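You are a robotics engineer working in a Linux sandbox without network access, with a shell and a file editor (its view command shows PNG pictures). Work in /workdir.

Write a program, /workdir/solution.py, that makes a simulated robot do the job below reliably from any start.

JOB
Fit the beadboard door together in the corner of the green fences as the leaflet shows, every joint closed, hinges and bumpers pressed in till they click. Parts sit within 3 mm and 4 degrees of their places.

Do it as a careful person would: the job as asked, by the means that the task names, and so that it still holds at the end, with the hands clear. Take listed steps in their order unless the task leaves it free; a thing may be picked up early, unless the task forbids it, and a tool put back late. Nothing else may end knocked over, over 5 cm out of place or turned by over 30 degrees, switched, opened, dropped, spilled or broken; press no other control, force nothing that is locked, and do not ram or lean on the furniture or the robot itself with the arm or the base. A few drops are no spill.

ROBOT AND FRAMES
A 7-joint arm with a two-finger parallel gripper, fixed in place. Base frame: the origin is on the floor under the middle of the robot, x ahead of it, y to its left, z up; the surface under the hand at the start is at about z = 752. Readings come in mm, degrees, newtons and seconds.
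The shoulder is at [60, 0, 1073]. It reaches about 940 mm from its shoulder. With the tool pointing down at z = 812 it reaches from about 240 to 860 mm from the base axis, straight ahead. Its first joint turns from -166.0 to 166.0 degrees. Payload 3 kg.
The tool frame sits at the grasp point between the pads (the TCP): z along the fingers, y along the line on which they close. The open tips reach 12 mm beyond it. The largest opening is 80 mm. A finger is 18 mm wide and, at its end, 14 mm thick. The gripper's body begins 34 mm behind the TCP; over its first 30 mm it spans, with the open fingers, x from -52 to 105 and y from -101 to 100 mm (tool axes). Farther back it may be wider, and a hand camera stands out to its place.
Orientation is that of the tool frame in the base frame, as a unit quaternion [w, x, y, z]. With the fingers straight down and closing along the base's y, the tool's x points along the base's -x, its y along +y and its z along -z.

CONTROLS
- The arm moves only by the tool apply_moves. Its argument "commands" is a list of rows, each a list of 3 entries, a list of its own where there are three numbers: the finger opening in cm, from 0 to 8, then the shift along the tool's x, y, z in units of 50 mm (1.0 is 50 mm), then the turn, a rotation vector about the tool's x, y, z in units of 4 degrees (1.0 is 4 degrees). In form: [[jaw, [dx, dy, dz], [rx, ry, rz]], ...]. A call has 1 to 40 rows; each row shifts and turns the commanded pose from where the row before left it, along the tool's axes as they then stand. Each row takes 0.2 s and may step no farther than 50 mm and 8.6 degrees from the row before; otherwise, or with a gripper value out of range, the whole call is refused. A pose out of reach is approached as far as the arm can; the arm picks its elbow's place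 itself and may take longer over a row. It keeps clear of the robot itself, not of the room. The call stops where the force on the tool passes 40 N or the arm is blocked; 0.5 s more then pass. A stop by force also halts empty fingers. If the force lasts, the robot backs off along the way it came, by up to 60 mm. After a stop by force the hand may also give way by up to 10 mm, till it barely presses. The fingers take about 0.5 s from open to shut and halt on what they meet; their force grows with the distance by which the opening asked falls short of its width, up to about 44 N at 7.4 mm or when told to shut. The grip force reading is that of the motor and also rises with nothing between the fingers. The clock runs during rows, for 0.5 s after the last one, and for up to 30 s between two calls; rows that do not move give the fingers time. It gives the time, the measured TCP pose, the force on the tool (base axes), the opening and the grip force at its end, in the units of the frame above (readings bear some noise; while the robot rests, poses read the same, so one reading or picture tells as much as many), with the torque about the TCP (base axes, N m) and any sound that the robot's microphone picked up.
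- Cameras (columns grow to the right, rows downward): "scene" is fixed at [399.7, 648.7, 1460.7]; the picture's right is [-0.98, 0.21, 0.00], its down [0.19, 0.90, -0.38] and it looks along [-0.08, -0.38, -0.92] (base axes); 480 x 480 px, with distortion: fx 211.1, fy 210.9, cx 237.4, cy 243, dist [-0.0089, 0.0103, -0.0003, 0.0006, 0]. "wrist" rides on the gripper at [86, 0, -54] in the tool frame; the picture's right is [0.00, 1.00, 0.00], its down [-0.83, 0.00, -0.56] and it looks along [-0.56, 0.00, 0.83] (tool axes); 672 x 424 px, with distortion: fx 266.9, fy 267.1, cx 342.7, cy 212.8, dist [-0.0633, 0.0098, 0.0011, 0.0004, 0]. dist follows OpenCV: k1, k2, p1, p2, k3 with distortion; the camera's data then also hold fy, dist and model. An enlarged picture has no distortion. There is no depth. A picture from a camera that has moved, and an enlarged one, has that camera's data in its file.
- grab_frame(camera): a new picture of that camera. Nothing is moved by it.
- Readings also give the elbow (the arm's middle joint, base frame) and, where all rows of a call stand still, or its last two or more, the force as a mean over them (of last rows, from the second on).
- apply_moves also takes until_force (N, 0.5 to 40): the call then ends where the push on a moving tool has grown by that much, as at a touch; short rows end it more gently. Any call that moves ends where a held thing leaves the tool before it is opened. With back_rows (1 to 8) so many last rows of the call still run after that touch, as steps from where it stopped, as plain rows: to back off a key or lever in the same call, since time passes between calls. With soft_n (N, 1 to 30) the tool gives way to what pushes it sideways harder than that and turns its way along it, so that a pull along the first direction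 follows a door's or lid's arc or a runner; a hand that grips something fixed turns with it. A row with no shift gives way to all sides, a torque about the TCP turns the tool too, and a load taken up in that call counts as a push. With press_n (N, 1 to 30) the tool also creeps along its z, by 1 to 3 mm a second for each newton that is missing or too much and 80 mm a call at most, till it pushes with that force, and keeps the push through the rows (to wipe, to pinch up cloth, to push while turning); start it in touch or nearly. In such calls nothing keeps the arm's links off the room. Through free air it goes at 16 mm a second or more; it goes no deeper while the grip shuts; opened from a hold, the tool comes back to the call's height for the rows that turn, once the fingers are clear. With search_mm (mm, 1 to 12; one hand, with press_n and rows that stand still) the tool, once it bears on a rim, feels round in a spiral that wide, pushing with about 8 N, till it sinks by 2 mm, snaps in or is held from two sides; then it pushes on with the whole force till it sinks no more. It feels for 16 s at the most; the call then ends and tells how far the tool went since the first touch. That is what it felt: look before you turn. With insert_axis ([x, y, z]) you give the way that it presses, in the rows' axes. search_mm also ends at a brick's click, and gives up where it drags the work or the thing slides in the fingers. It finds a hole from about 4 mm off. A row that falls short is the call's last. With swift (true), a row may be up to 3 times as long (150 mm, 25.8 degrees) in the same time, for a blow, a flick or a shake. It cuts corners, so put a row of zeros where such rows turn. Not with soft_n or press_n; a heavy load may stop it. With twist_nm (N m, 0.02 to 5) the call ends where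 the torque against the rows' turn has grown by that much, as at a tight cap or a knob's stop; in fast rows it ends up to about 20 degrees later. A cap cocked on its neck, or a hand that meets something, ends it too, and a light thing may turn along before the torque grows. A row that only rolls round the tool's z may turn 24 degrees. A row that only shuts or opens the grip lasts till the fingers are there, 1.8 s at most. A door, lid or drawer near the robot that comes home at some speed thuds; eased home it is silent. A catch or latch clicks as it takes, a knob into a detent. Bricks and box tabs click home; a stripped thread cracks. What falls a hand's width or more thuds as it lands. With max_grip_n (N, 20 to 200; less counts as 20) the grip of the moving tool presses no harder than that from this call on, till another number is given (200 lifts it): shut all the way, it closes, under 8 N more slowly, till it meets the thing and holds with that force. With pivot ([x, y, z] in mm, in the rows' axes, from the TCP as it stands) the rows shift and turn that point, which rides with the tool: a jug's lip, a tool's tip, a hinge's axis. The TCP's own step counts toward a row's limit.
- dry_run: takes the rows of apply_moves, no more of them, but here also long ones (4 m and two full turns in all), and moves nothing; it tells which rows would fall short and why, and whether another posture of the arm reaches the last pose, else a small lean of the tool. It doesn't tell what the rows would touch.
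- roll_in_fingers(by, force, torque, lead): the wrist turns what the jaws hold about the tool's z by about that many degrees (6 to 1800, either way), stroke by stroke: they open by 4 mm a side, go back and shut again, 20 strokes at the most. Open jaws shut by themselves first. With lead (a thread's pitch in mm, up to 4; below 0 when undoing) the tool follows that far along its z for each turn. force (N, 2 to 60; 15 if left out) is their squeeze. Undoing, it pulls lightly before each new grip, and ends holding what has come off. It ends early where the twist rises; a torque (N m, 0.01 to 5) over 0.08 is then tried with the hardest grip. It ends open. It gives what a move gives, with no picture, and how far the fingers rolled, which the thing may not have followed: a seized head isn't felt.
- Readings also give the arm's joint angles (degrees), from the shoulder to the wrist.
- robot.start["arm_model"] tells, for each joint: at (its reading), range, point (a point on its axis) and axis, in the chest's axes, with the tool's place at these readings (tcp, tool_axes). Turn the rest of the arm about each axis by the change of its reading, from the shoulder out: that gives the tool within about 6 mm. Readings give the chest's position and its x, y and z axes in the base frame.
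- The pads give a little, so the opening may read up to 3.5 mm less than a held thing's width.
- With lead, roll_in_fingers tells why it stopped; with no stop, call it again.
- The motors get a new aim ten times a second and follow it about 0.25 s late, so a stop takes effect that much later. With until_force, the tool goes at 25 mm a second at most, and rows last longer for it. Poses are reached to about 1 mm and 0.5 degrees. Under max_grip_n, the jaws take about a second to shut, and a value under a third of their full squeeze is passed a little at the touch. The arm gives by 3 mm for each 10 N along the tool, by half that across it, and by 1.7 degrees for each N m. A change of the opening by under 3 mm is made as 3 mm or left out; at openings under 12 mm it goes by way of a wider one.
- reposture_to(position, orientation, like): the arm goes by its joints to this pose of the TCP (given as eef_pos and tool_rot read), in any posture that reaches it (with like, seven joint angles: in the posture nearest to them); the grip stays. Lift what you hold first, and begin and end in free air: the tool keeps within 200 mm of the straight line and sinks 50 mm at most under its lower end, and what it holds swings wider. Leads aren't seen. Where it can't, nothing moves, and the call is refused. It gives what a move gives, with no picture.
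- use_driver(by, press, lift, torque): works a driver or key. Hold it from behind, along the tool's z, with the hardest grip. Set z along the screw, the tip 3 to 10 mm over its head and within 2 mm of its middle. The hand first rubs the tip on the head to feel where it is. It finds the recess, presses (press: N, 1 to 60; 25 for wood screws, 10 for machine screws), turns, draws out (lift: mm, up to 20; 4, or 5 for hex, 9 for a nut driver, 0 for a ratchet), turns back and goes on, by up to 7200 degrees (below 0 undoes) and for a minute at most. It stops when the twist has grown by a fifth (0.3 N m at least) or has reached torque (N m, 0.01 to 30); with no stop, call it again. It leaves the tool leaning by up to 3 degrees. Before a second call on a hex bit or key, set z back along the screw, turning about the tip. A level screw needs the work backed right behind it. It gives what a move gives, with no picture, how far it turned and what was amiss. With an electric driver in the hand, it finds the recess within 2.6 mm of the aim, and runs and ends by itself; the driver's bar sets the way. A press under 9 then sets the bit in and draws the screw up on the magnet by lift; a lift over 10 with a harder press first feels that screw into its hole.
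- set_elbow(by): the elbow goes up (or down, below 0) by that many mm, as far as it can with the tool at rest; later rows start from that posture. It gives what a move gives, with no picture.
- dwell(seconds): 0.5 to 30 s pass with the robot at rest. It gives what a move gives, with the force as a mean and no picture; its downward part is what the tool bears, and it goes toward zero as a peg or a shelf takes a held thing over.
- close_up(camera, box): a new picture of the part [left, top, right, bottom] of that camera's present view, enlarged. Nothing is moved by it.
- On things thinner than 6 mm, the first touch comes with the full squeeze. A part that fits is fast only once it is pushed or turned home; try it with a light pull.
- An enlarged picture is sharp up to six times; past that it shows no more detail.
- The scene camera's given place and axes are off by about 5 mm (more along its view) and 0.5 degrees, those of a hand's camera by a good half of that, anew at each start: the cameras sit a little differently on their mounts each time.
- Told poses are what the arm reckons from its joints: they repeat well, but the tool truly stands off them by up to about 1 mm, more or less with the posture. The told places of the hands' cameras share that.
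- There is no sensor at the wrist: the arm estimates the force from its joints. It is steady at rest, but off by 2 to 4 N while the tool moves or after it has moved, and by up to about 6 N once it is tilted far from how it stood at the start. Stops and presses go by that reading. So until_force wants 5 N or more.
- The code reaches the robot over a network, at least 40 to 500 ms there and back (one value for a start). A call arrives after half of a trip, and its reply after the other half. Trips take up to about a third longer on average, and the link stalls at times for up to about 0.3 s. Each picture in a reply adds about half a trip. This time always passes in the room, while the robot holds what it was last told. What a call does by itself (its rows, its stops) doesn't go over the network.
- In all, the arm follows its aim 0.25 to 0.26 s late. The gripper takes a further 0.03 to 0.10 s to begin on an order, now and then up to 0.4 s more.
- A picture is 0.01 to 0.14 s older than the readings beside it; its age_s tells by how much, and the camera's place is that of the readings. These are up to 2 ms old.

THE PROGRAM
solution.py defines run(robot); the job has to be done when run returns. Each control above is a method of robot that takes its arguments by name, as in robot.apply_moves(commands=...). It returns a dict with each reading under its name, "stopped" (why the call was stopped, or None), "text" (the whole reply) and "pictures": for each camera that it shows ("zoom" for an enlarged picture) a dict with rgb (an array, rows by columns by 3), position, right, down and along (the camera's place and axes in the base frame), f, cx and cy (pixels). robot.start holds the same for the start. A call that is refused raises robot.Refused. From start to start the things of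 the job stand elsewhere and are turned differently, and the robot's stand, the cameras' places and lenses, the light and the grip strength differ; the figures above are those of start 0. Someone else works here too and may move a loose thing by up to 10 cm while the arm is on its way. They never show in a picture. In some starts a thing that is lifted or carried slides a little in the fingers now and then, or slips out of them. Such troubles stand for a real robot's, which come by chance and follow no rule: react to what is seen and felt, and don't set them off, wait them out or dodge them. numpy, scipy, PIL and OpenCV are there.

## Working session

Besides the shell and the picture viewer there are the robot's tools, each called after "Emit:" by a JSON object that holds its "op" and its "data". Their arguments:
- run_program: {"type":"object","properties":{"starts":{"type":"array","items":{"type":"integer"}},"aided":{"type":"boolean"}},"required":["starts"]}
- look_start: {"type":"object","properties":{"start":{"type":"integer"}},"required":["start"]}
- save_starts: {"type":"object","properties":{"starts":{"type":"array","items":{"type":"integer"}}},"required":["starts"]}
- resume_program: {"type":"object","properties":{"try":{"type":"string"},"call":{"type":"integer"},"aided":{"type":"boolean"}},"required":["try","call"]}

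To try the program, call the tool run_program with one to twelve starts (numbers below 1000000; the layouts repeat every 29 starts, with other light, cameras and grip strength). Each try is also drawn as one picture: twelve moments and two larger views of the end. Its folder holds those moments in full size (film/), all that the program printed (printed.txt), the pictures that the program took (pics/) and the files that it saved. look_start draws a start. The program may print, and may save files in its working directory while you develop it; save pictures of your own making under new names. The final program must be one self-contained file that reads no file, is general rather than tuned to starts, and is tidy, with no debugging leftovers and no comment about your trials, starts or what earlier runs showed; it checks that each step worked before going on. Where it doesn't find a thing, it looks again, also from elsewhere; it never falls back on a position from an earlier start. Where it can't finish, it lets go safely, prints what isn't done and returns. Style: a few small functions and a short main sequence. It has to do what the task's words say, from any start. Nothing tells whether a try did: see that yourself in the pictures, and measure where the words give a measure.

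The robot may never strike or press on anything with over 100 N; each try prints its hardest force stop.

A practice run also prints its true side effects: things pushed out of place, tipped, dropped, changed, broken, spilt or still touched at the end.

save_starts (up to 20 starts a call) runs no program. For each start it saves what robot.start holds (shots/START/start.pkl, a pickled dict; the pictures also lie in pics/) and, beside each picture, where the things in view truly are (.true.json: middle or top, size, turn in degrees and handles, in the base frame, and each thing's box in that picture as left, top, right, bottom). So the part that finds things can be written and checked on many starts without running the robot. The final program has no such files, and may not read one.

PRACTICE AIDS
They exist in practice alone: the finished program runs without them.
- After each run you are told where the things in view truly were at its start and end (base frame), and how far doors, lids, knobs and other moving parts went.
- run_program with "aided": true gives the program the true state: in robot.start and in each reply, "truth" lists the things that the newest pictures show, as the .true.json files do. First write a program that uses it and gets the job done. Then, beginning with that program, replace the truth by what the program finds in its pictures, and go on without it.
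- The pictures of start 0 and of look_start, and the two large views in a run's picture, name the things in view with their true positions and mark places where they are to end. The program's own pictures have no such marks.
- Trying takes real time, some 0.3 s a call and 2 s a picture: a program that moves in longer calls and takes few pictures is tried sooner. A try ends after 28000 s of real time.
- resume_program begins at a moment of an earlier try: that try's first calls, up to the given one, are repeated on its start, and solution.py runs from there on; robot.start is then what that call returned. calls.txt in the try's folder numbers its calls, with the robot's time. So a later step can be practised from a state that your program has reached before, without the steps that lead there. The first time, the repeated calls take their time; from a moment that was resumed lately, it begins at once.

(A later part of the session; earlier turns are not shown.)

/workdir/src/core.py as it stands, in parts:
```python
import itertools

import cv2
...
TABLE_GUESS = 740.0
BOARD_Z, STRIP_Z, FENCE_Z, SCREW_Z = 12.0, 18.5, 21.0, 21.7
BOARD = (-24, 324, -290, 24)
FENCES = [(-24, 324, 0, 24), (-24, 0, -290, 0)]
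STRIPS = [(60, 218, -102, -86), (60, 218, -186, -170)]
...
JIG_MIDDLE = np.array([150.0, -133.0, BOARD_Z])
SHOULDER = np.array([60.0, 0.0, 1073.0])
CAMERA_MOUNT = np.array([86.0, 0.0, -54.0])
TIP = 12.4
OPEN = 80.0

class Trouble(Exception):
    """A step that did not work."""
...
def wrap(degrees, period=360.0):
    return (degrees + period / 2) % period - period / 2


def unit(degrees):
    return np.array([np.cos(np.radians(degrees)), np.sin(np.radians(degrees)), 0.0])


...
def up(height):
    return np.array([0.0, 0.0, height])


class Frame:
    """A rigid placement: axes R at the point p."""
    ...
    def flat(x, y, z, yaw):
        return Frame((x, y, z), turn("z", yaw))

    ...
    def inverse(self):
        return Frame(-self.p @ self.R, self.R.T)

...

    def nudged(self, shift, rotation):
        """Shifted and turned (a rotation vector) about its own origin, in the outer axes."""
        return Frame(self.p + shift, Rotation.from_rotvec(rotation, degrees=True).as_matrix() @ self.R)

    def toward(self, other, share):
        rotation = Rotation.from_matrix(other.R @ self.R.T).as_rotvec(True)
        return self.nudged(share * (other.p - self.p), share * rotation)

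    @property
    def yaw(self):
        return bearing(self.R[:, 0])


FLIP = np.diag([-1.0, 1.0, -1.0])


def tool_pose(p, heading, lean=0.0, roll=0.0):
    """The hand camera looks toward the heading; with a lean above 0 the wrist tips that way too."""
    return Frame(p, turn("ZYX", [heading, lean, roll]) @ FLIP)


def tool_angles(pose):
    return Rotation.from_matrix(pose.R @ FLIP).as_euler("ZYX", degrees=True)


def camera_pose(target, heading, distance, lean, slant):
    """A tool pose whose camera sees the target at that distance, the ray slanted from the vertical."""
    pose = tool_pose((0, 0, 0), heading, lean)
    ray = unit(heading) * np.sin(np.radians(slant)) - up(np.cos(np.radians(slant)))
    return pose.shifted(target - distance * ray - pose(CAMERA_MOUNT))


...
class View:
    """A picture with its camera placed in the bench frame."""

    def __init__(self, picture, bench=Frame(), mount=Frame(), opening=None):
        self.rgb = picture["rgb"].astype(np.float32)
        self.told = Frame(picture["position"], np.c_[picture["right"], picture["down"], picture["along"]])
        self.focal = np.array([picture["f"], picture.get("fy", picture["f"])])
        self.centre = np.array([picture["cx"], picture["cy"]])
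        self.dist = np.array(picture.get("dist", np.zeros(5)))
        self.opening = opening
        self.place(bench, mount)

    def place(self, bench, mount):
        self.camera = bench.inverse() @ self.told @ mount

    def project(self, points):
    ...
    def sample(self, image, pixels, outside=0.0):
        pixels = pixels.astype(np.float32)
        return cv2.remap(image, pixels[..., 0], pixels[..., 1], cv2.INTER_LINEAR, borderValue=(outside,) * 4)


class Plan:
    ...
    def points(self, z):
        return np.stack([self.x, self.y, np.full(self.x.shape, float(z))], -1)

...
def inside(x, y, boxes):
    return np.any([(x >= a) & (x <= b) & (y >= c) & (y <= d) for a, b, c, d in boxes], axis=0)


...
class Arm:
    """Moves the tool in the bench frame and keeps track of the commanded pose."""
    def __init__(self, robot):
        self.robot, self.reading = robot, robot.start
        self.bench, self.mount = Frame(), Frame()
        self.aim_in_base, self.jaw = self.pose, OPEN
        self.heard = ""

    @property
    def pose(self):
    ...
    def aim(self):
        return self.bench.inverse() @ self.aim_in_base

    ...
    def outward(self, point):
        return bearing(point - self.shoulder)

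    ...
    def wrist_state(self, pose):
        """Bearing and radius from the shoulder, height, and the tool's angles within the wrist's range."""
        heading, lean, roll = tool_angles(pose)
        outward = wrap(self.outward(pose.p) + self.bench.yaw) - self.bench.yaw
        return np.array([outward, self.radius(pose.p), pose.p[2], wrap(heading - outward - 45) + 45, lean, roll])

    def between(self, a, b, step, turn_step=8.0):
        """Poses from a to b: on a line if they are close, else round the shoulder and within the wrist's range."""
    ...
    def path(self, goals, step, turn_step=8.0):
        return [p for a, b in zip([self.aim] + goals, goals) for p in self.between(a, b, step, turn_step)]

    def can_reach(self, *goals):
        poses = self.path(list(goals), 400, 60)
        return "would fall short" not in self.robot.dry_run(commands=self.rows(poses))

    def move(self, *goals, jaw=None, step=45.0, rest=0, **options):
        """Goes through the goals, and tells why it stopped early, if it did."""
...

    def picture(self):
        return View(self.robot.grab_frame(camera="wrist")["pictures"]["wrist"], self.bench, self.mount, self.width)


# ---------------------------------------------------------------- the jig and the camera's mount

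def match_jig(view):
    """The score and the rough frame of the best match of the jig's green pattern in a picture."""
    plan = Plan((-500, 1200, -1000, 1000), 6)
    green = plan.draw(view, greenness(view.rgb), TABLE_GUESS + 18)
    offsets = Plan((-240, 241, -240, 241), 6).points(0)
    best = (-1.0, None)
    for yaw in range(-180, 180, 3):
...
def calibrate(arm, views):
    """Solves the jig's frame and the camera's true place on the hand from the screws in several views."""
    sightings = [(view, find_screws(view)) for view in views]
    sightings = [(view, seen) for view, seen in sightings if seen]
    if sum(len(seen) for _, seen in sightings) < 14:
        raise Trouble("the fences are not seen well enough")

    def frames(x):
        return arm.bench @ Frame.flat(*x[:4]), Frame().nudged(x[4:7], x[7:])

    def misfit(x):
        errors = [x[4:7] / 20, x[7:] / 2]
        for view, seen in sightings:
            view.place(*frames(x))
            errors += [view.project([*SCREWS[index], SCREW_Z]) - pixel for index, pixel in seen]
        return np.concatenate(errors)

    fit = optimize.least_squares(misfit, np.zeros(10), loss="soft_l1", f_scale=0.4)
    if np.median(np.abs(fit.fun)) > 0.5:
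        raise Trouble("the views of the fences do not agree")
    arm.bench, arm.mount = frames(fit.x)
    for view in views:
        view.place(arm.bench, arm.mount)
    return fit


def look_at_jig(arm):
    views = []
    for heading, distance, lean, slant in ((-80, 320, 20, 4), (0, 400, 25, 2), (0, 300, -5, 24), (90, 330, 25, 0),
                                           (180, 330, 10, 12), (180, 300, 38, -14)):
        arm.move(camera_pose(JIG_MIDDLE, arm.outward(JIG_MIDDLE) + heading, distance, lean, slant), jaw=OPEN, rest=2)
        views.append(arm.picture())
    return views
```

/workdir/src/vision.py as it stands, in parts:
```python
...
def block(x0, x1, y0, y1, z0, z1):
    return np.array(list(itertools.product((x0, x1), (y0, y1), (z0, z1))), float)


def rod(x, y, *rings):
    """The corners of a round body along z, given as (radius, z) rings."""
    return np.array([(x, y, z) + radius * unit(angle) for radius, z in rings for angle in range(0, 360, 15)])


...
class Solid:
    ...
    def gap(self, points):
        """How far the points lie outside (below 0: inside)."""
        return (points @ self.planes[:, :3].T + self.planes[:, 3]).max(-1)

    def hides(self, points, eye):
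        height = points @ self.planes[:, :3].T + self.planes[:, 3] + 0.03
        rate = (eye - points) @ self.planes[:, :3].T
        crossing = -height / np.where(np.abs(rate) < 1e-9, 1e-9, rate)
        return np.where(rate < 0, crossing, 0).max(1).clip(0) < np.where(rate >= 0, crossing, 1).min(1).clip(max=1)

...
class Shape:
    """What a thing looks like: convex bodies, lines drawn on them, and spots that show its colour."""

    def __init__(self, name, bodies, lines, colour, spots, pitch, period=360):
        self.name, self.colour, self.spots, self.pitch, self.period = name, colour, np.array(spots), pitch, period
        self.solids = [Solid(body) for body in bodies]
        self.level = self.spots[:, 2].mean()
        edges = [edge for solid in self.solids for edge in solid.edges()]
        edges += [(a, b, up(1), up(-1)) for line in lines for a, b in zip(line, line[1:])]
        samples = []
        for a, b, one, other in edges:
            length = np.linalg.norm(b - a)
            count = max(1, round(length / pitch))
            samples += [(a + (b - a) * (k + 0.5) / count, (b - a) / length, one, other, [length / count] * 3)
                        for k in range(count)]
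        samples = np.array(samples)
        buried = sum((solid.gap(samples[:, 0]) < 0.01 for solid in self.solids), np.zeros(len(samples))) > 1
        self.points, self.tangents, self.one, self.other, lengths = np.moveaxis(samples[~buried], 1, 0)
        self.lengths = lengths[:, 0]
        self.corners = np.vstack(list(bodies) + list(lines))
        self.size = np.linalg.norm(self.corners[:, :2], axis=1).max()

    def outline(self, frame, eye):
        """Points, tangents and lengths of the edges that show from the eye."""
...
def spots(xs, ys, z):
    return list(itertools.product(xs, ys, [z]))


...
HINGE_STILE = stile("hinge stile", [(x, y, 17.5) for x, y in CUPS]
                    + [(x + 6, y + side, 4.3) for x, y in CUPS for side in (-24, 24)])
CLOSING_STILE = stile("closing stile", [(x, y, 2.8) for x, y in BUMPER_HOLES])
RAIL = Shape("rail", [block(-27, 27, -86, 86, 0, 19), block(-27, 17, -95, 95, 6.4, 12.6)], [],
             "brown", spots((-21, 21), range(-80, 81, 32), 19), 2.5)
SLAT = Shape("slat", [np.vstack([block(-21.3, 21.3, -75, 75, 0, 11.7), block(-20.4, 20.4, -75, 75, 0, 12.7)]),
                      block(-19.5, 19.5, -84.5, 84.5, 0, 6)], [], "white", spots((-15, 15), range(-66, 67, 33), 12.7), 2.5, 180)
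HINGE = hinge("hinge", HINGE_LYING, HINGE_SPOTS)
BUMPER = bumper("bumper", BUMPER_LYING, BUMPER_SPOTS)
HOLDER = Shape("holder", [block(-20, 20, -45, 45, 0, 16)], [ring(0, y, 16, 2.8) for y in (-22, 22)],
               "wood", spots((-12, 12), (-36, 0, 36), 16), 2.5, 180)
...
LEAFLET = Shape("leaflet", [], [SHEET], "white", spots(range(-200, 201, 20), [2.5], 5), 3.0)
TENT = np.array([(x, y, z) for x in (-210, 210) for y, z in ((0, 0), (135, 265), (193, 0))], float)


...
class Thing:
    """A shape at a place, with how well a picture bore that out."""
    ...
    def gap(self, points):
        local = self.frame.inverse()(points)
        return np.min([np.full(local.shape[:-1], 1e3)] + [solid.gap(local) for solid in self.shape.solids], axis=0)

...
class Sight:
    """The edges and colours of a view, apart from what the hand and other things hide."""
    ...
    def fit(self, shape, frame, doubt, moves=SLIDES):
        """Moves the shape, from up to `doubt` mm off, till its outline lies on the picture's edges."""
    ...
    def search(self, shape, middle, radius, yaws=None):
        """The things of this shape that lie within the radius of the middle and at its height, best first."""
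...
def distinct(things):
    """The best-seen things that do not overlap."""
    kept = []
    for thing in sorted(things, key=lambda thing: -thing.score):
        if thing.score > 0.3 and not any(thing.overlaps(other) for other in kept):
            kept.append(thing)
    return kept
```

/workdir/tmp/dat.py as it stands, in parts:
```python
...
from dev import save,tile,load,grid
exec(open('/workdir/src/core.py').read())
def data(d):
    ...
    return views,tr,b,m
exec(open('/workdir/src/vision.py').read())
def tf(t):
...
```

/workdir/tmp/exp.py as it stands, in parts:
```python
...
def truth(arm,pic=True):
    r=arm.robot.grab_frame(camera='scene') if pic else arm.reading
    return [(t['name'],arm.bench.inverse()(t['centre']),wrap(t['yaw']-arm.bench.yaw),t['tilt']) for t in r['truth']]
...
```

View /workdir/tmp/m1.png

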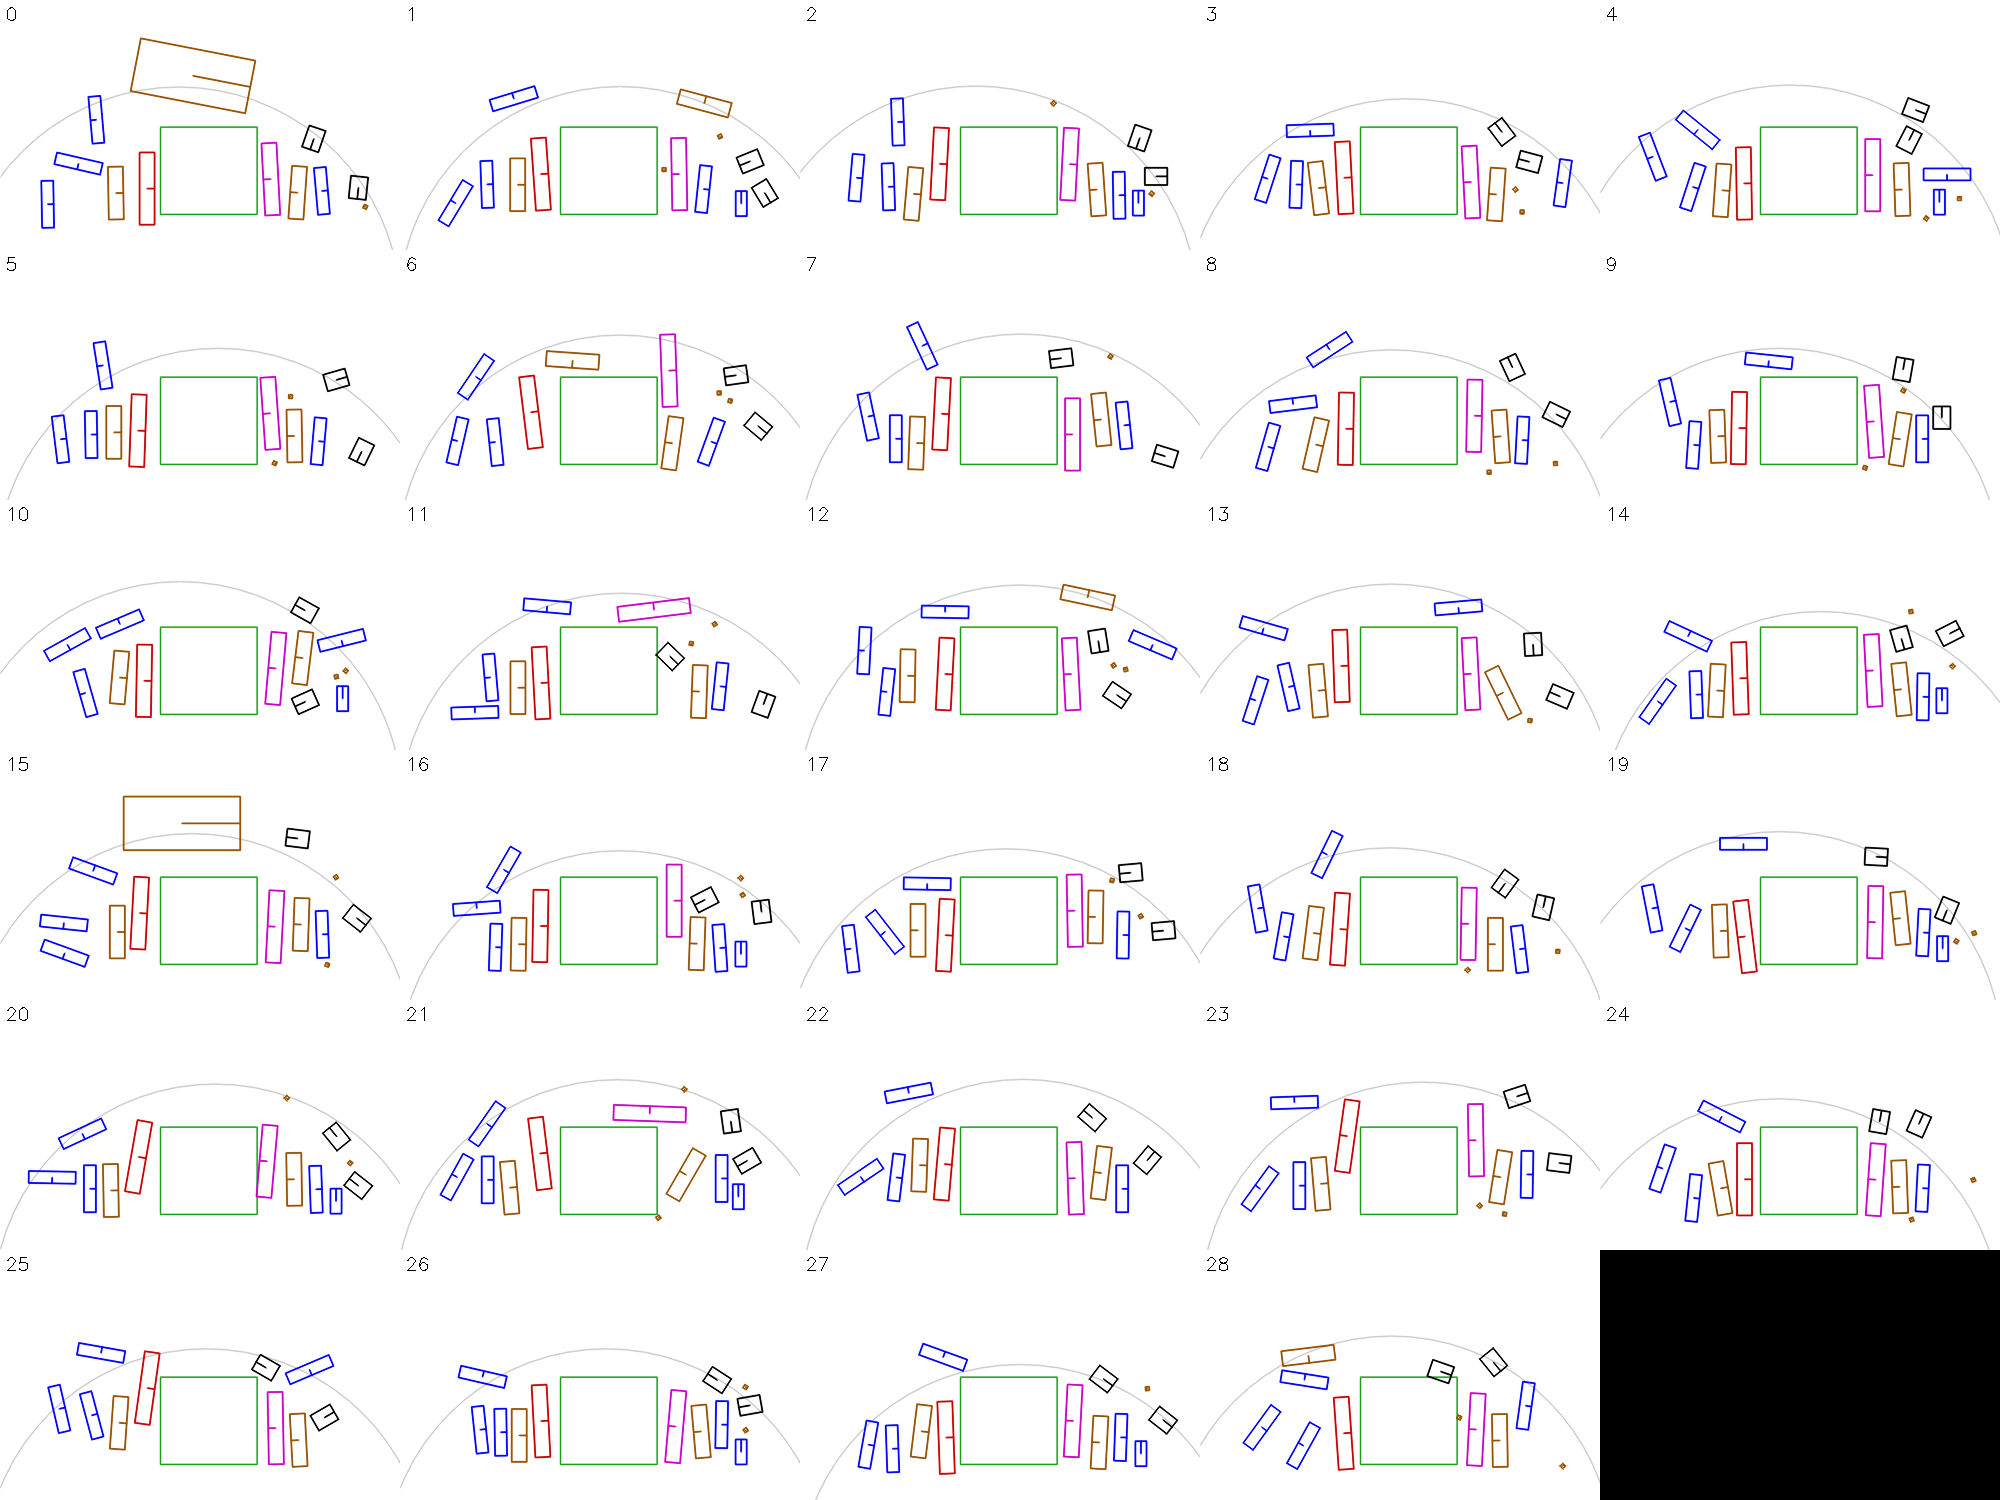

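```bash
cd /workdir; python3 - <<'E'
import re
c=open('src/core.py').read()
c=c.replace("import itertools\n","import functools\nimport itertools\n")
c=c.replace('''    def nudged(self, shift, rotation):''','''    def at(self, z):
        return Frame((*self.p[:2], z), self.R)

    def nudged(self, shift, rotation):''')
c=c.replace('''    def __init__(self, picture, bench=Frame(), mount=Frame(), opening=None):''','''    def __init__(self, picture, bench=Frame(), mount=Frame()):''').replace("        self.opening = opening\n","")
c=c.replace('''    def can_reach(self, *goals):''','''    def within_reach(self, pose):
        """A quick test by the arm's length and the wrist's range."""
        span = self.shoulder - pose((0, 0, -WRIST_BACK))
        along = span @ pose.R[:, 2]
        stretch = np.hypot(along, np.sqrt(span @ span - along ** 2) - WRIST_SIDE)
        return stretch < ARM_LENGTH and abs(self.wrist_state(pose)[3] - 45) < 155

    def can_follow(self, *goals):''')
c=c.replace("TIP = 12.4\n","ARM_LENGTH, WRIST_BACK, WRIST_SIDE = 712.0, 207.0, 88.0\nTIP = 12.4\n")
c=c.replace('''    def picture(self):
        return View(self.robot.grab_frame(camera="wrist")["pictures"]["wrist"], self.bench, self.mount, self.width)
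''','''    def picture(self):
        self.view = View(self.robot.grab_frame(camera="wrist")["pictures"]["wrist"], self.bench, self.mount)
        return self.view

    def enlarge(self, points):
        """A close-up of these points, which the last picture must show from the present pose."""
        pixels, size = self.view.project(points), np.array(self.view.rgb.shape[1::-1])
        half = size / 2 * np.clip((np.ptp(pixels, axis=0) / size).max(), 1 / 6, 1)
        middle = np.clip((pixels.min(0) + pixels.max(0)) / 2, half, size - half)
        reply = self.robot.close_up(camera="wrist", box=[*(middle - half), *(middle + half)])
        return View(reply["pictures"]["zoom"], self.bench, self.mount)
''')
c=c.replace('''        self.heard = ""

''','''        self.heard, self.view = "", None

''')
c=c[:c.index("def look_at_jig")]+'''def find_jig(arm):
    """Sets a rough bench frame, from the first pictures or else from a look round."""
    views = [View(picture) for picture in arm.robot.start["pictures"].values()]
    arm.move(arm.aim.at(max(arm.aim.p[2], TABLE_GUESS + 310)))
    for way in (0, 45, 90, -45, -90, 0):
        score, frame = max(map(match_jig, views), key=lambda match: match[0])
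        if score > 0.3:
            arm.bench = frame
            return
        arm.move(tool_pose(SHOULDER + 480 * unit(way) + up(60), way + 90, 20), rest=2)
        views = [arm.picture()]
    raise Trouble("the green fences are not in sight")


def measure_jig(arm):
    """Calibrates on the jig, and returns the colour of its white board."""
    views = []
    for aside, heading, distance, lean, slant in JIG_VIEWS * 2:
        target = JIG_MIDDLE + (aside, 0, 0)
        arm.move(camera_pose(target, arm.outward(JIG_MIDDLE) + heading, distance, lean, slant), rest=2)
        views.append(arm.picture())
        if len(views) >= len(JIG_VIEWS) and calibrate(arm, views):
            board = np.array(spots(range(20, 300, 20), (-50, -135, -230), BOARD_Z))[None]
            return np.median([view.sample(view.rgb, view.project(board))[0] for view in views[:4]], axis=(0, 1))
    raise Trouble("the fences are not seen well enough")
'''
c=c.replace('''        raise Trouble("the fences are not seen well enough")

    def frames''','''        return False

    def frames''').replace('''        raise Trouble("the views of the fences do not agree")''','''        return False''')
c=c.replace('''    for view in views:
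        view.place(arm.bench, arm.mount)
    return fit''','''    for view in views:
        view.place(arm.bench, arm.mount)
    return True''')
c=c.replace('''# ---------------------------------------------------------------- the jig and the camera's mount
''','''# ---------------------------------------------------------------- the jig and the camera's mount

# (shift along X, heading, distance, lean, slant)
JIG_VIEWS = [(0, -80, 320, 20, 4), (0, 0, 400, 25, 2), (0, 0, 300, -5, 24), (0, 90, 330, 25, 0), (0, 180, 330, 10, 12),
             (0, 180, 300, 38, -14), (-240, 180, 380, 20, 4), (240, 180, 380, 20, 4)]

''')
open('src/core.py','w').write(c)

v=open('src/vision.py').read()
v=v.replace('''    def __init__(self, name, bodies, lines, colour, spots, pitch, period=360):''','''    def __init__(self, name, bodies, lines=(), colour=None, spots=((0, 0, 0),), pitch=6.0, period=360):''')
v=v.replace('''TENT = np.array([(x, y, z) for x in (-210, 210) for y, z in ((0, 0), (135, 265), (193, 0))], float)
''','''TENT = Shape("leaflet", [np.array([(x, y, z) for x in (-214, 214) for y, z in ((-6, 0), (135, 277), (199, 0))], float)])
JIG = Shape("jig", [block(*BOARD, 0, BOARD_Z)] + [block(*box, BOARD_Z, FENCE_Z) for box in FENCES]
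            + [block(*box, BOARD_Z, STRIP_Z) for box in STRIPS])
PALM = Shape("palm", [block(-32, 32, -102, 102, -104, -34), block(-52, 0, -45, 45, -104, -44.6),
                      block(0, 105, -50, 50, -104, -49), rod(0, 0, (55, -270), (55, -104))], pitch=12.0)


@functools.lru_cache(None)
def fingers(opening, spare=0.0):
    """The two fingers, grown by the spare length."""
    x, y = 9.3 + spare, opening / 2 - spare
    wrist_end = block(-x - 2, x + 2, y + 6, y + 33 + 2 * spare, -35, -34)
    knuckle = block(-x, x, y, y + 15 + 2 * spare, -7, -6)
    tip = block(-x, x, y, y + 13.8 + 2 * spare, TIP - 1, TIP + spare)
    bodies = [np.vstack([knuckle, end]) * (1, side, 1) for end in (tip, wrist_end) for side in (1, -1)]
    return Shape("fingers", bodies, pitch=3.0)
''')
v=v.replace('''        self.size = np.linalg.norm(self.corners[:, :2], axis=1).max()
''','''        self.size = np.linalg.norm(self.corners[:, :2], axis=1).max()
        self.probes = self.points[::max(1, len(self.points) // 250)]
''')
v=v.replace('''    def hides(self, points, eye):
        back = self.frame.inverse()''','''    @property
    def corners(self):
        return self.frame(self.shape.corners)

    def clearance(self, other):
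        mine, theirs = self.corners, other.corners
        apart = np.maximum(mine.min(0) - theirs.max(0), theirs.min(0) - mine.max(0)).max()
        return apart if apart > 20 else min(a.gap(b.frame(b.shape.probes)).min() for a, b in ((self, other), (other, self)))

    def hides(self, points, eye):
        back = self.frame.inverse()''')
open('src/vision.py','w').write(v)
E
cat > src/bench.py <<'E'


# ---------------------------------------------------------------- what lies where, and the ways between

TABLE = (-470, 785, -332, 260)
HAND_LIMIT_X, LANE_X, LANE_Y = -492.0, (-330.0, 600.0), -130.0
LOOSE_SHAPES = (HINGE_STILE, CLOSING_STILE, RAIL, SLAT, HINGE, BUMPER, HOLDER)
SURVEY = [(-330, -190), (-330, 60), (-90, 60), (-90, -190), (170, 70), (420, 60), (420, -190), (660, -190), (660, 60)]
# (heading from outward, lean, slant)
OVERHEAD = [(180, 26, 0), (180, 30, -10), (180, 34, -20), (135, 26, 0), (90, 24, 0), (90, 10, 12), (0, 15, 10), (0, 0, 30)]


class Workbench:
    """The things on the table, as last seen."""

    def __init__(self, arm, white):
        self.arm, self.white = arm, white
        self.fixed, self.loose, self.built = [Thing(JIG, Frame())], [], []
        self.held = None

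    @property
    def things(self):
        return self.fixed + self.built + self.loose

    def moving_parts(self, pose, opening, held=None):
        load = [Thing(held.shape, pose @ held.frame)] if held else []
        return [Thing(PALM, pose), Thing(fingers(round(opening)), pose)] + load

    def room(self, parts, ignore=None):
        """The least distance from these parts to the table, to its end and to the things on it."""
        corners = np.vstack([part.corners for part in parts])
        gaps = [part.clearance(thing) for part in parts for thing in self.things if thing is not ignore]
        return min(gaps + [corners[:, 2].min(), corners[:, 0].min() - HAND_LIMIT_X + 10])

    def routes(self, goal):
        """Ways to the goal, the lowest first: straight across, or by the free lane over the jig."""
        start = self.arm.aim
        for rise in (0, 12, 25, 40, 60, 90, 130, 200, 280):
            ends = [pose.at(max(start.p[2], goal.p[2]) + rise) for pose in (start, goal)]
            lane = [Frame((np.clip(end.p[0], *LANE_X), LANE_Y, end.p[2]), end.R) for end in ends]
            yield ends
            yield [ends[0], *lane, ends[1]]

    def route(self, goal, margin=11.0):
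        arm = self.arm
        opening = arm.width if self.held else arm.jaw
        for route in self.routes(goal):
            poses = [pose for a, b in zip(route, route[1:]) for pose in arm.between(a, b, 18)]
            if (all(map(arm.within_reach, poses))
                    and all(self.room(self.moving_parts(pose, opening, self.held)) > margin for pose in poses)
                    and arm.can_follow(*route, goal)):
                return route + [goal]
        return None

    def travel(self, goal):
        """Goes to the goal clear of everything, and tells whether it got there."""
        for _ in range(3):
            route = self.route(goal)
            if not route:
                return False
            if not self.arm.move(*route, step=30 if self.held else 45, rest=2):
                return True
            if self.held and self.arm.width < 5:
                return False
        return False

    def go_over(self, point, distance):
        for heading, lean, slant in OVERHEAD:
            pose = camera_pose(point, self.arm.outward(point) + heading, distance, lean, slant)
            if self.arm.within_reach(pose) and self.room(self.moving_parts(pose, OPEN)) > 12 and self.travel(pose):
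                return
        raise Trouble("there is no way to a good view")

    def look(self, focus=None):
        """What the hand camera sees; with a focus, a close-up of that thing after a plain look."""
        if focus:
            view = self.arm.enlarge(np.vstack([focus.corners + 8 * unit(way) for way in range(0, 360, 90)]))
        else:
            view = self.arm.picture()
        return Sight(view, self.white, self.fixed[1:] + [Thing(fingers(round(self.arm.width), 1.5), self.arm.pose)])

    def find_leaflet(self):
        for x in (100, 250, -50):
            self.arm.move(camera_pose(np.array([x, -230.0, 0]), 90, 390, -5, 0), rest=2)
            sight = self.look()
            found = distinct([thing for middle in (-50.0, 150.0, 350.0)
                              for thing in sight.search(LEAFLET, np.array([middle, 170, 0]), 130, range(-30, 31, 2))])
            if found and found[0].score > 0.8:
                self.fixed.append(Thing(TENT, found[0].frame))
                return
        raise Trouble("the leaflet is not in sight, so the arm cannot keep clear of it")

    def confirm(self, thing):
        """The thing as a close-up shows it, its way round included."""
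        sight, frame = self.look(thing), thing.frame
        turns = range(0, 360, 30) if thing.shape is BUMPER else range(0, thing.shape.period, 180)
        fits = [sight.fit(thing.shape, frame.nudged(0, up(yaw)), 3) for yaw in turns]
        return max(fits, key=lambda fit: fit.score)

    def plausible(self, thing):
        inner = thing.frame(thing.shape.spots)
        return inside(*thing.frame.p[:2], [TABLE]) and all(other.gap(inner).min() > 0 for other in self.fixed + self.built)

    def scan(self, middle, radius=140):
        """Looks at a square of the table from above, and renews what is known of it."""
        self.go_over(middle, 400)
        sight = self.look()
        found = [thing for shape in LOOSE_SHAPES for thing in sight.search(shape, middle, radius)]
        found = [self.confirm(thing) for thing in distinct(list(filter(self.plausible, found))) if thing.score > 0.5]
        elsewhere = [thing for thing in self.loose if np.abs(thing.frame.p - middle)[:2].max() > radius - 25]
        self.loose = distinct(elsewhere + [thing for thing in found if thing.score > 0.5])

    def survey(self):
        for x, y in SURVEY:
            self.scan(np.array([x, y, 0.0]))
E
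cat > tmp/dbg.py <<'E'


# ---- debug
import pickle, time, traceback
LOG=open('log.txt','w',buffering=1)
def log(*a): print(*[np.round(x,1) if isinstance(x,(np.ndarray,float)) else x for x in a],file=LOG)
class Tap:
    def __init__(s,r): s.r=r; s.start=r.start; s.Refused=r.Refused; s.truth={}; s.last=None; s.n=0
    def __getattr__(s,k):
        def f(**kw):
            r=getattr(s.r,k)(**kw); s.n+=1
            if 'truth' in r and k in('grab_frame','close_up'):
                s.now=r['truth']
                for t in r['truth']: s.truth[(t['name'],tuple(t['centre']))]=t
            if k in('grab_frame','close_up'): s.last=r['pictures']
            return r
        return f
def st(arm,tag):
    r=arm.reading
    log(tag,'n',arm.robot.n,'t',r['time_s'],'p',arm.pose.p,'a',tool_angles(arm.pose),'F',arm.force,'w',arm.width)
_mv=Arm.move
def _move(self,*g,**k):
    s=_mv(self,*g,**k)
    if s and 'as much as was asked' not in s: st(self,'!!STOP '+s[:150]); log('   joints',self.reading['joint angles'],'goal',g[-1].p if g else None)
    snd=[l for l in self.reading['text'].split('\n') if 'heard' in l]
    if snd: log('   SOUND',snd)
    return s
Arm.move=_move
E
cat > tmp/main_survey.py <<'E'
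def run(robot):
    robot=Tap(robot); arm=Arm(robot); pics=[]
    log('match',[round(match_jig(View(p))[0],2) for p in robot.start['pictures'].values()])
    find_jig(arm); white=measure_jig(arm); bench=Workbench(arm,white)
    _look=Workbench.look
    def look(self,focus=None):
        s=_look(self,focus)
        pics.append(dict(pic=list(robot.last.values())[0],width=arm.width,pose=(arm.pose.p,arm.pose.R),focus=focus and (focus.shape.name,focus.frame.p,focus.frame.R,focus.score)))
        return s
    Workbench.look=look
    try:
        bench.find_leaflet(); bench.survey()
    except Exception: log(traceback.format_exc())
    st(arm,'end'); log('cpu',time.process_time())
    for t in bench.loose+bench.fixed[1:]: log(t.shape.name,round(t.score,2),t.frame.p,t.frame.yaw)
    pickle.dump(dict(bench=(arm.bench.p,arm.bench.R),mount=(arm.mount.p,arm.mount.R),white=white,pics=pics,truth=list(robot.truth.values()),
        found=[(t.shape.name,t.frame.p,t.frame.R,t.score) for t in bench.loose+bench.fixed[1:]]),open('data.pkl','wb'))
E
cat > build.sh <<'E'
#!/bin/bash
# build.sh [extra files...]
cd /workdir
{ cat src/core.py; printf '\n\n'; cat src/vision.py src/bench.py; for f in src/hands.py src/job.py; do [ -f $f ] && cat $f; done; for f in "$@"; do cat $f; done; } > solution.py
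python3 -m pyflakes solution.py 2>/dev/null | head; python3 -c "import ast;ast.parse(open('solution.py').read())"; wc -l solution.py
E
chmod +x build.sh; ./build.sh tmp/dbg.py tmp/main_survey.py; cd tmp; python3 -c "
import time;t=time.time()
exec(open('/workdir/solution.py').read());print(time.time()-t,len(PALM.probes),len(fingers(60).probes),len(JIG.probes))"; df -h /workdir | tail -1; du -sh /workdir/runs
```

```text
829 solution.py
0.4589529037475586 269 344 342
/dev/vda        252G  1.8G   80G   3% /
357M	/workdir/runs
```

Emit:
{"op": "run_program", "data": {"starts": [1,14], "aided": true}}

```text
start 1: the program ran to its end; ended at 96 s after 80 calls; force stops 0; side effects: none; picture: runs/018_start1/film.png
truly, at the start (base frame, mm): hinge stile middle [200.0, 544.0, 749.0], turned -41.0 degrees; closing stile middle [552.0, 192.0, 749.0], turned 136.0 degrees; door rail middle [114.0, 576.0, 749.0], turned -45.0 degrees; door rail middle [796.0, 308.0, 749.0], turned 30.0 degrees; beadboard slat middle [37.0, 655.0, 746.0], turned -43.0 degrees; beadboard slat middle [576.0, 92.0, 746.0], turned -51.0 degrees; beadboard slat middle [323.0, 805.0, 746.0], turned 62.0 degrees; beadboard slat middle [-91.0, 687.0, 746.0], turned 104.0 degrees; press-in hinge middle [765.0, 44.0, 758.0], turned 157.0 degrees; press-in hinge middle [722.0, -74.0, 758.0], turned -104.0 degrees; door bumper middle [525.0, 242.0, 746.0], turned -134.0 degrees; door bumper middle [752.0, 184.0, 746.0], turned -112.0 degrees; bumper holder middle [635.0, -41.0, 748.0], turned 45.0 degrees
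truly, at the end (base frame, mm): hinge stile middle [200.0, 544.0, 749.0], turned -41.0 degrees; closing stile middle [552.0, 192.0, 749.0], turned 136.0 degrees; door rail middle [114.0, 576.0, 749.0], turned -45.0 degrees; door rail middle [796.0, 308.0, 749.0], turned 30.0 degrees; beadboard slat middle [37.0, 655.0, 746.0], turned -43.0 degrees; beadboard slat middle [576.0, 92.0, 746.0], turned -51.0 degrees; beadboard slat middle [323.0, 805.0, 746.0], turned 62.0 degrees; beadboard slat middle [-91.0, 687.0, 746.0], turned 104.0 degrees; press-in hinge middle [765.0, 44.0, 758.0], turned 157.0 degrees; press-in hinge middle [722.0, -74.0, 758.0], turned -104.0 degrees; door bumper middle [525.0, 242.0, 746.0], turned -134.0 degrees; door bumper middle [752.0, 184.0, 746.0], turned -112.0 degrees; bumper holder middle [635.0, -41.0, 748.0], turned 45.0 degrees; carpenter pencil middle [1000.0, 348.0, 744.0], turned -30.0 degrees

start 14: the program ran to its end; ended at 83 s after 75 calls; force stops 0; side effects: none; picture: runs/018_start14/film.png
truly, at the start (base frame, mm): hinge stile middle [249.0, 601.0, 749.0], turned -43.0 degrees; closing stile middle [608.0, 282.0, 749.0], turned 138.0 degrees; door rail middle [159.0, 629.0, 749.0], turned -48.0 degrees; door rail middle [632.0, 162.0, 749.0], turned 141.0 degrees; beadboard slat middle [96.0, 671.0, 746.0], turned -43.0 degrees; beadboard slat middle [668.0, 88.0, 746.0], turned -46.0 degrees; beadboard slat middle [224.0, 840.0, 746.0], turned 20.0 degrees; beadboard slat middle [-19.0, 752.0, 746.0], turned -80.0 degrees; press-in hinge middle [897.0, 181.0, 758.0], turned -18.0 degrees; press-in hinge middle [761.0, 291.0, 758.0], turned -119.0 degrees; door bumper middle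 [854.0, 336.0, 746.0], turned 55.0 degrees; door bumper middle [821.0, 91.0, 746.0], turned 85.0 degrees; bumper holder middle [706.0, 30.0, 748.0], turned 45.0 degrees
truly, at the end (base frame, mm): hinge stile middle [249.0, 601.0, 749.0], turned -43.0 degrees; closing stile middle [608.0, 282.0, 749.0], turned 138.0 degrees; door rail middle [159.0, 629.0, 749.0], turned -48.0 degrees; door rail middle [632.0, 162.0, 749.0], turned 141.0 degrees; beadboard slat middle [96.0, 671.0, 746.0], turned -43.0 degrees; beadboard slat middle [668.0, 88.0, 746.0], turned -46.0 degrees; beadboard slat middle [224.0, 840.0, 746.0], turned 20.0 degrees; press-in hinge middle [897.0, 181.0, 758.0], turned -18.0 degrees; press-in hinge middle [761.0, 291.0, 758.0], turned -119.0 degrees; door bumper middle [854.0, 336.0, 746.0], turned 55.0 degrees; door bumper middle [821.0, 91.0, 746.0], turned 85.0 degrees; bumper holder middle [706.0, 30.0, 748.0], turned 45.0 degrees; carpenter pencil middle [1071.0, 418.0, 744.0], turned -30.0 degrees
```

```bash
cd /workdir; cat > tmp/d2.py <<'E'
import sys,pickle,glob; sys.path.insert(0,'/workdir/tmp')
from dev import save,tile,load,grid
for f in('core','vision','bench','hands','job'):
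    try: exec(open(f'/workdir/src/{f}.py').read())
    except FileNotFoundError: pass
SH={s.name:s for s in LOOSE_SHAPES+(TENT,)}
def tf(t,b):
    n,p,yaw=t['name'],b.inverse()(t['centre']),wrap(t['yaw']-b.yaw)
    if 'press' in n: return Thing(HINGE,Frame.flat(*(p-4*unit(yaw))[:2],0,yaw))
    if n=='door bumper': return Thing(BUMPER,Frame.flat(*(p-4.75*unit(yaw))[:2],0,yaw+180))
    if n=='bumper holder': return Thing(HOLDER,Frame.flat(*p[:2],0,yaw+90))
    if n=='door leaflet': return Thing(TENT,Frame.flat(*(p-96.5*unit(yaw+90))[:2],0,yaw))
    s={'hinge stile':HINGE_STILE,'closing stile':CLOSING_STILE,'door rail':RAIL,'beadboard slat':SLAT}.get(n)
    return s and Thing(s,Frame.flat(*p[:2],0,yaw))
def data(s):
    D=pickle.load(open(sorted(glob.glob(f'/workdir/runs/0[12][890]_start{s}/data.pkl'))[-1],'rb')); D['bench']=Frame(*D['bench']); D['mount']=Frame(*D['mount'])
    D['T']=[t for t in(tf(t,D['bench']) for t in D['truth']) if t]
    D['found']=[Thing(SH[n],Frame(p,R),s) for n,p,R,s in D['found']]
    return D
def compare(found,T):
    found=list(found); o=[]
    for r in T:
        c=[t for t in found if t.shape is r.shape and np.linalg.norm((t.frame.p-r.frame.p)[:2])<10]
        if c:
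            found.remove(c[0]); e=np.linalg.norm((c[0].frame.p-r.frame.p)[:2]); a=wrap(c[0].frame.yaw-r.frame.yaw,r.shape.period)
            if r.shape is TENT: o.append('tent(%.0f,%.0f)'%(e,a))
            elif e>3 or abs(a)>(3 if r.shape is not BUMPER else 12) or c[0].score<(.8 if r.shape is not HINGE else .62): o.append('%s %.2f(%.1f,%.0f)'%(r.shape.name,c[0].score,e,a))
        else: o.append('MISS %s %s'%(r.shape.name,r.frame.p[:2].round()))
    return '; '.join(o+['FALSE %s %.2f %s'%(t.shape.name,t.score,t.frame.p[:2].round()) for t in found])
def overlay(v,things,k=1):
    im=cv2.resize(v.rgb.astype(np.uint8),None,fx=k,fy=k,interpolation=cv2.INTER_CUBIC)
    for t in things:
        P,_,_=t.shape.outline(t.frame,v.camera.p)
        for u in (v.project(P)+.5)*k-.5:
            if 0<=u[0]<im.shape[1]-1 and 0<=u[1]<im.shape[0]-1: im[int(u[1]+.5),int(u[0]+.5)]=(0,255,255)
    return im
E
cat > tmp/t5.py <<'E'
exec(open('/workdir/tmp/d2.py').read())
for s in map(int,sys.argv[1:]):
    D=data(s); print(s,len(D['T']),compare(D['found'],D['T']))
E
python3 tmp/t5.py 1 14; head -5 runs/018_start1/log.txt runs/018_start14/log.txt
```

```text
1 14 bumper 0.82(6.4,90); bumper 0.76(3.5,-1); tent(4,-0)
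14 14 bumper 0.78(1.6,0); tent(5,-0); bumper 0.79(0.5,-1); holder 0.59(0.7,-0)
==> runs/018_start1/log.txt <==
match [0.91, 0.5]
end n 80 t 93.8 p [629.6  15.1 313.5] a [-124.3   25.9    0.2] F [-0.1 -1.6 -1.1] w 80.0
cpu 16.6
closing stile 1.0 [ 405.8 -139.3    0. ] -179.1
hinge stile 1.0 [ -92.3 -139.1    0. ] 3.6

==> runs/018_start14/log.txt <==
match [0.85, 0.51]
end n 75 t 80.7 p [632.6  13.7 313.5] a [-120.9   25.9   -0.2] F [-0.4 -4.  -0.1] w 80.2
cpu 15.8
hinge stile 1.0 [ -98.5 -164.1    0. ] 2.2
closing stile 1.0 [ 380.7 -135.8    0. ] -177.2
```

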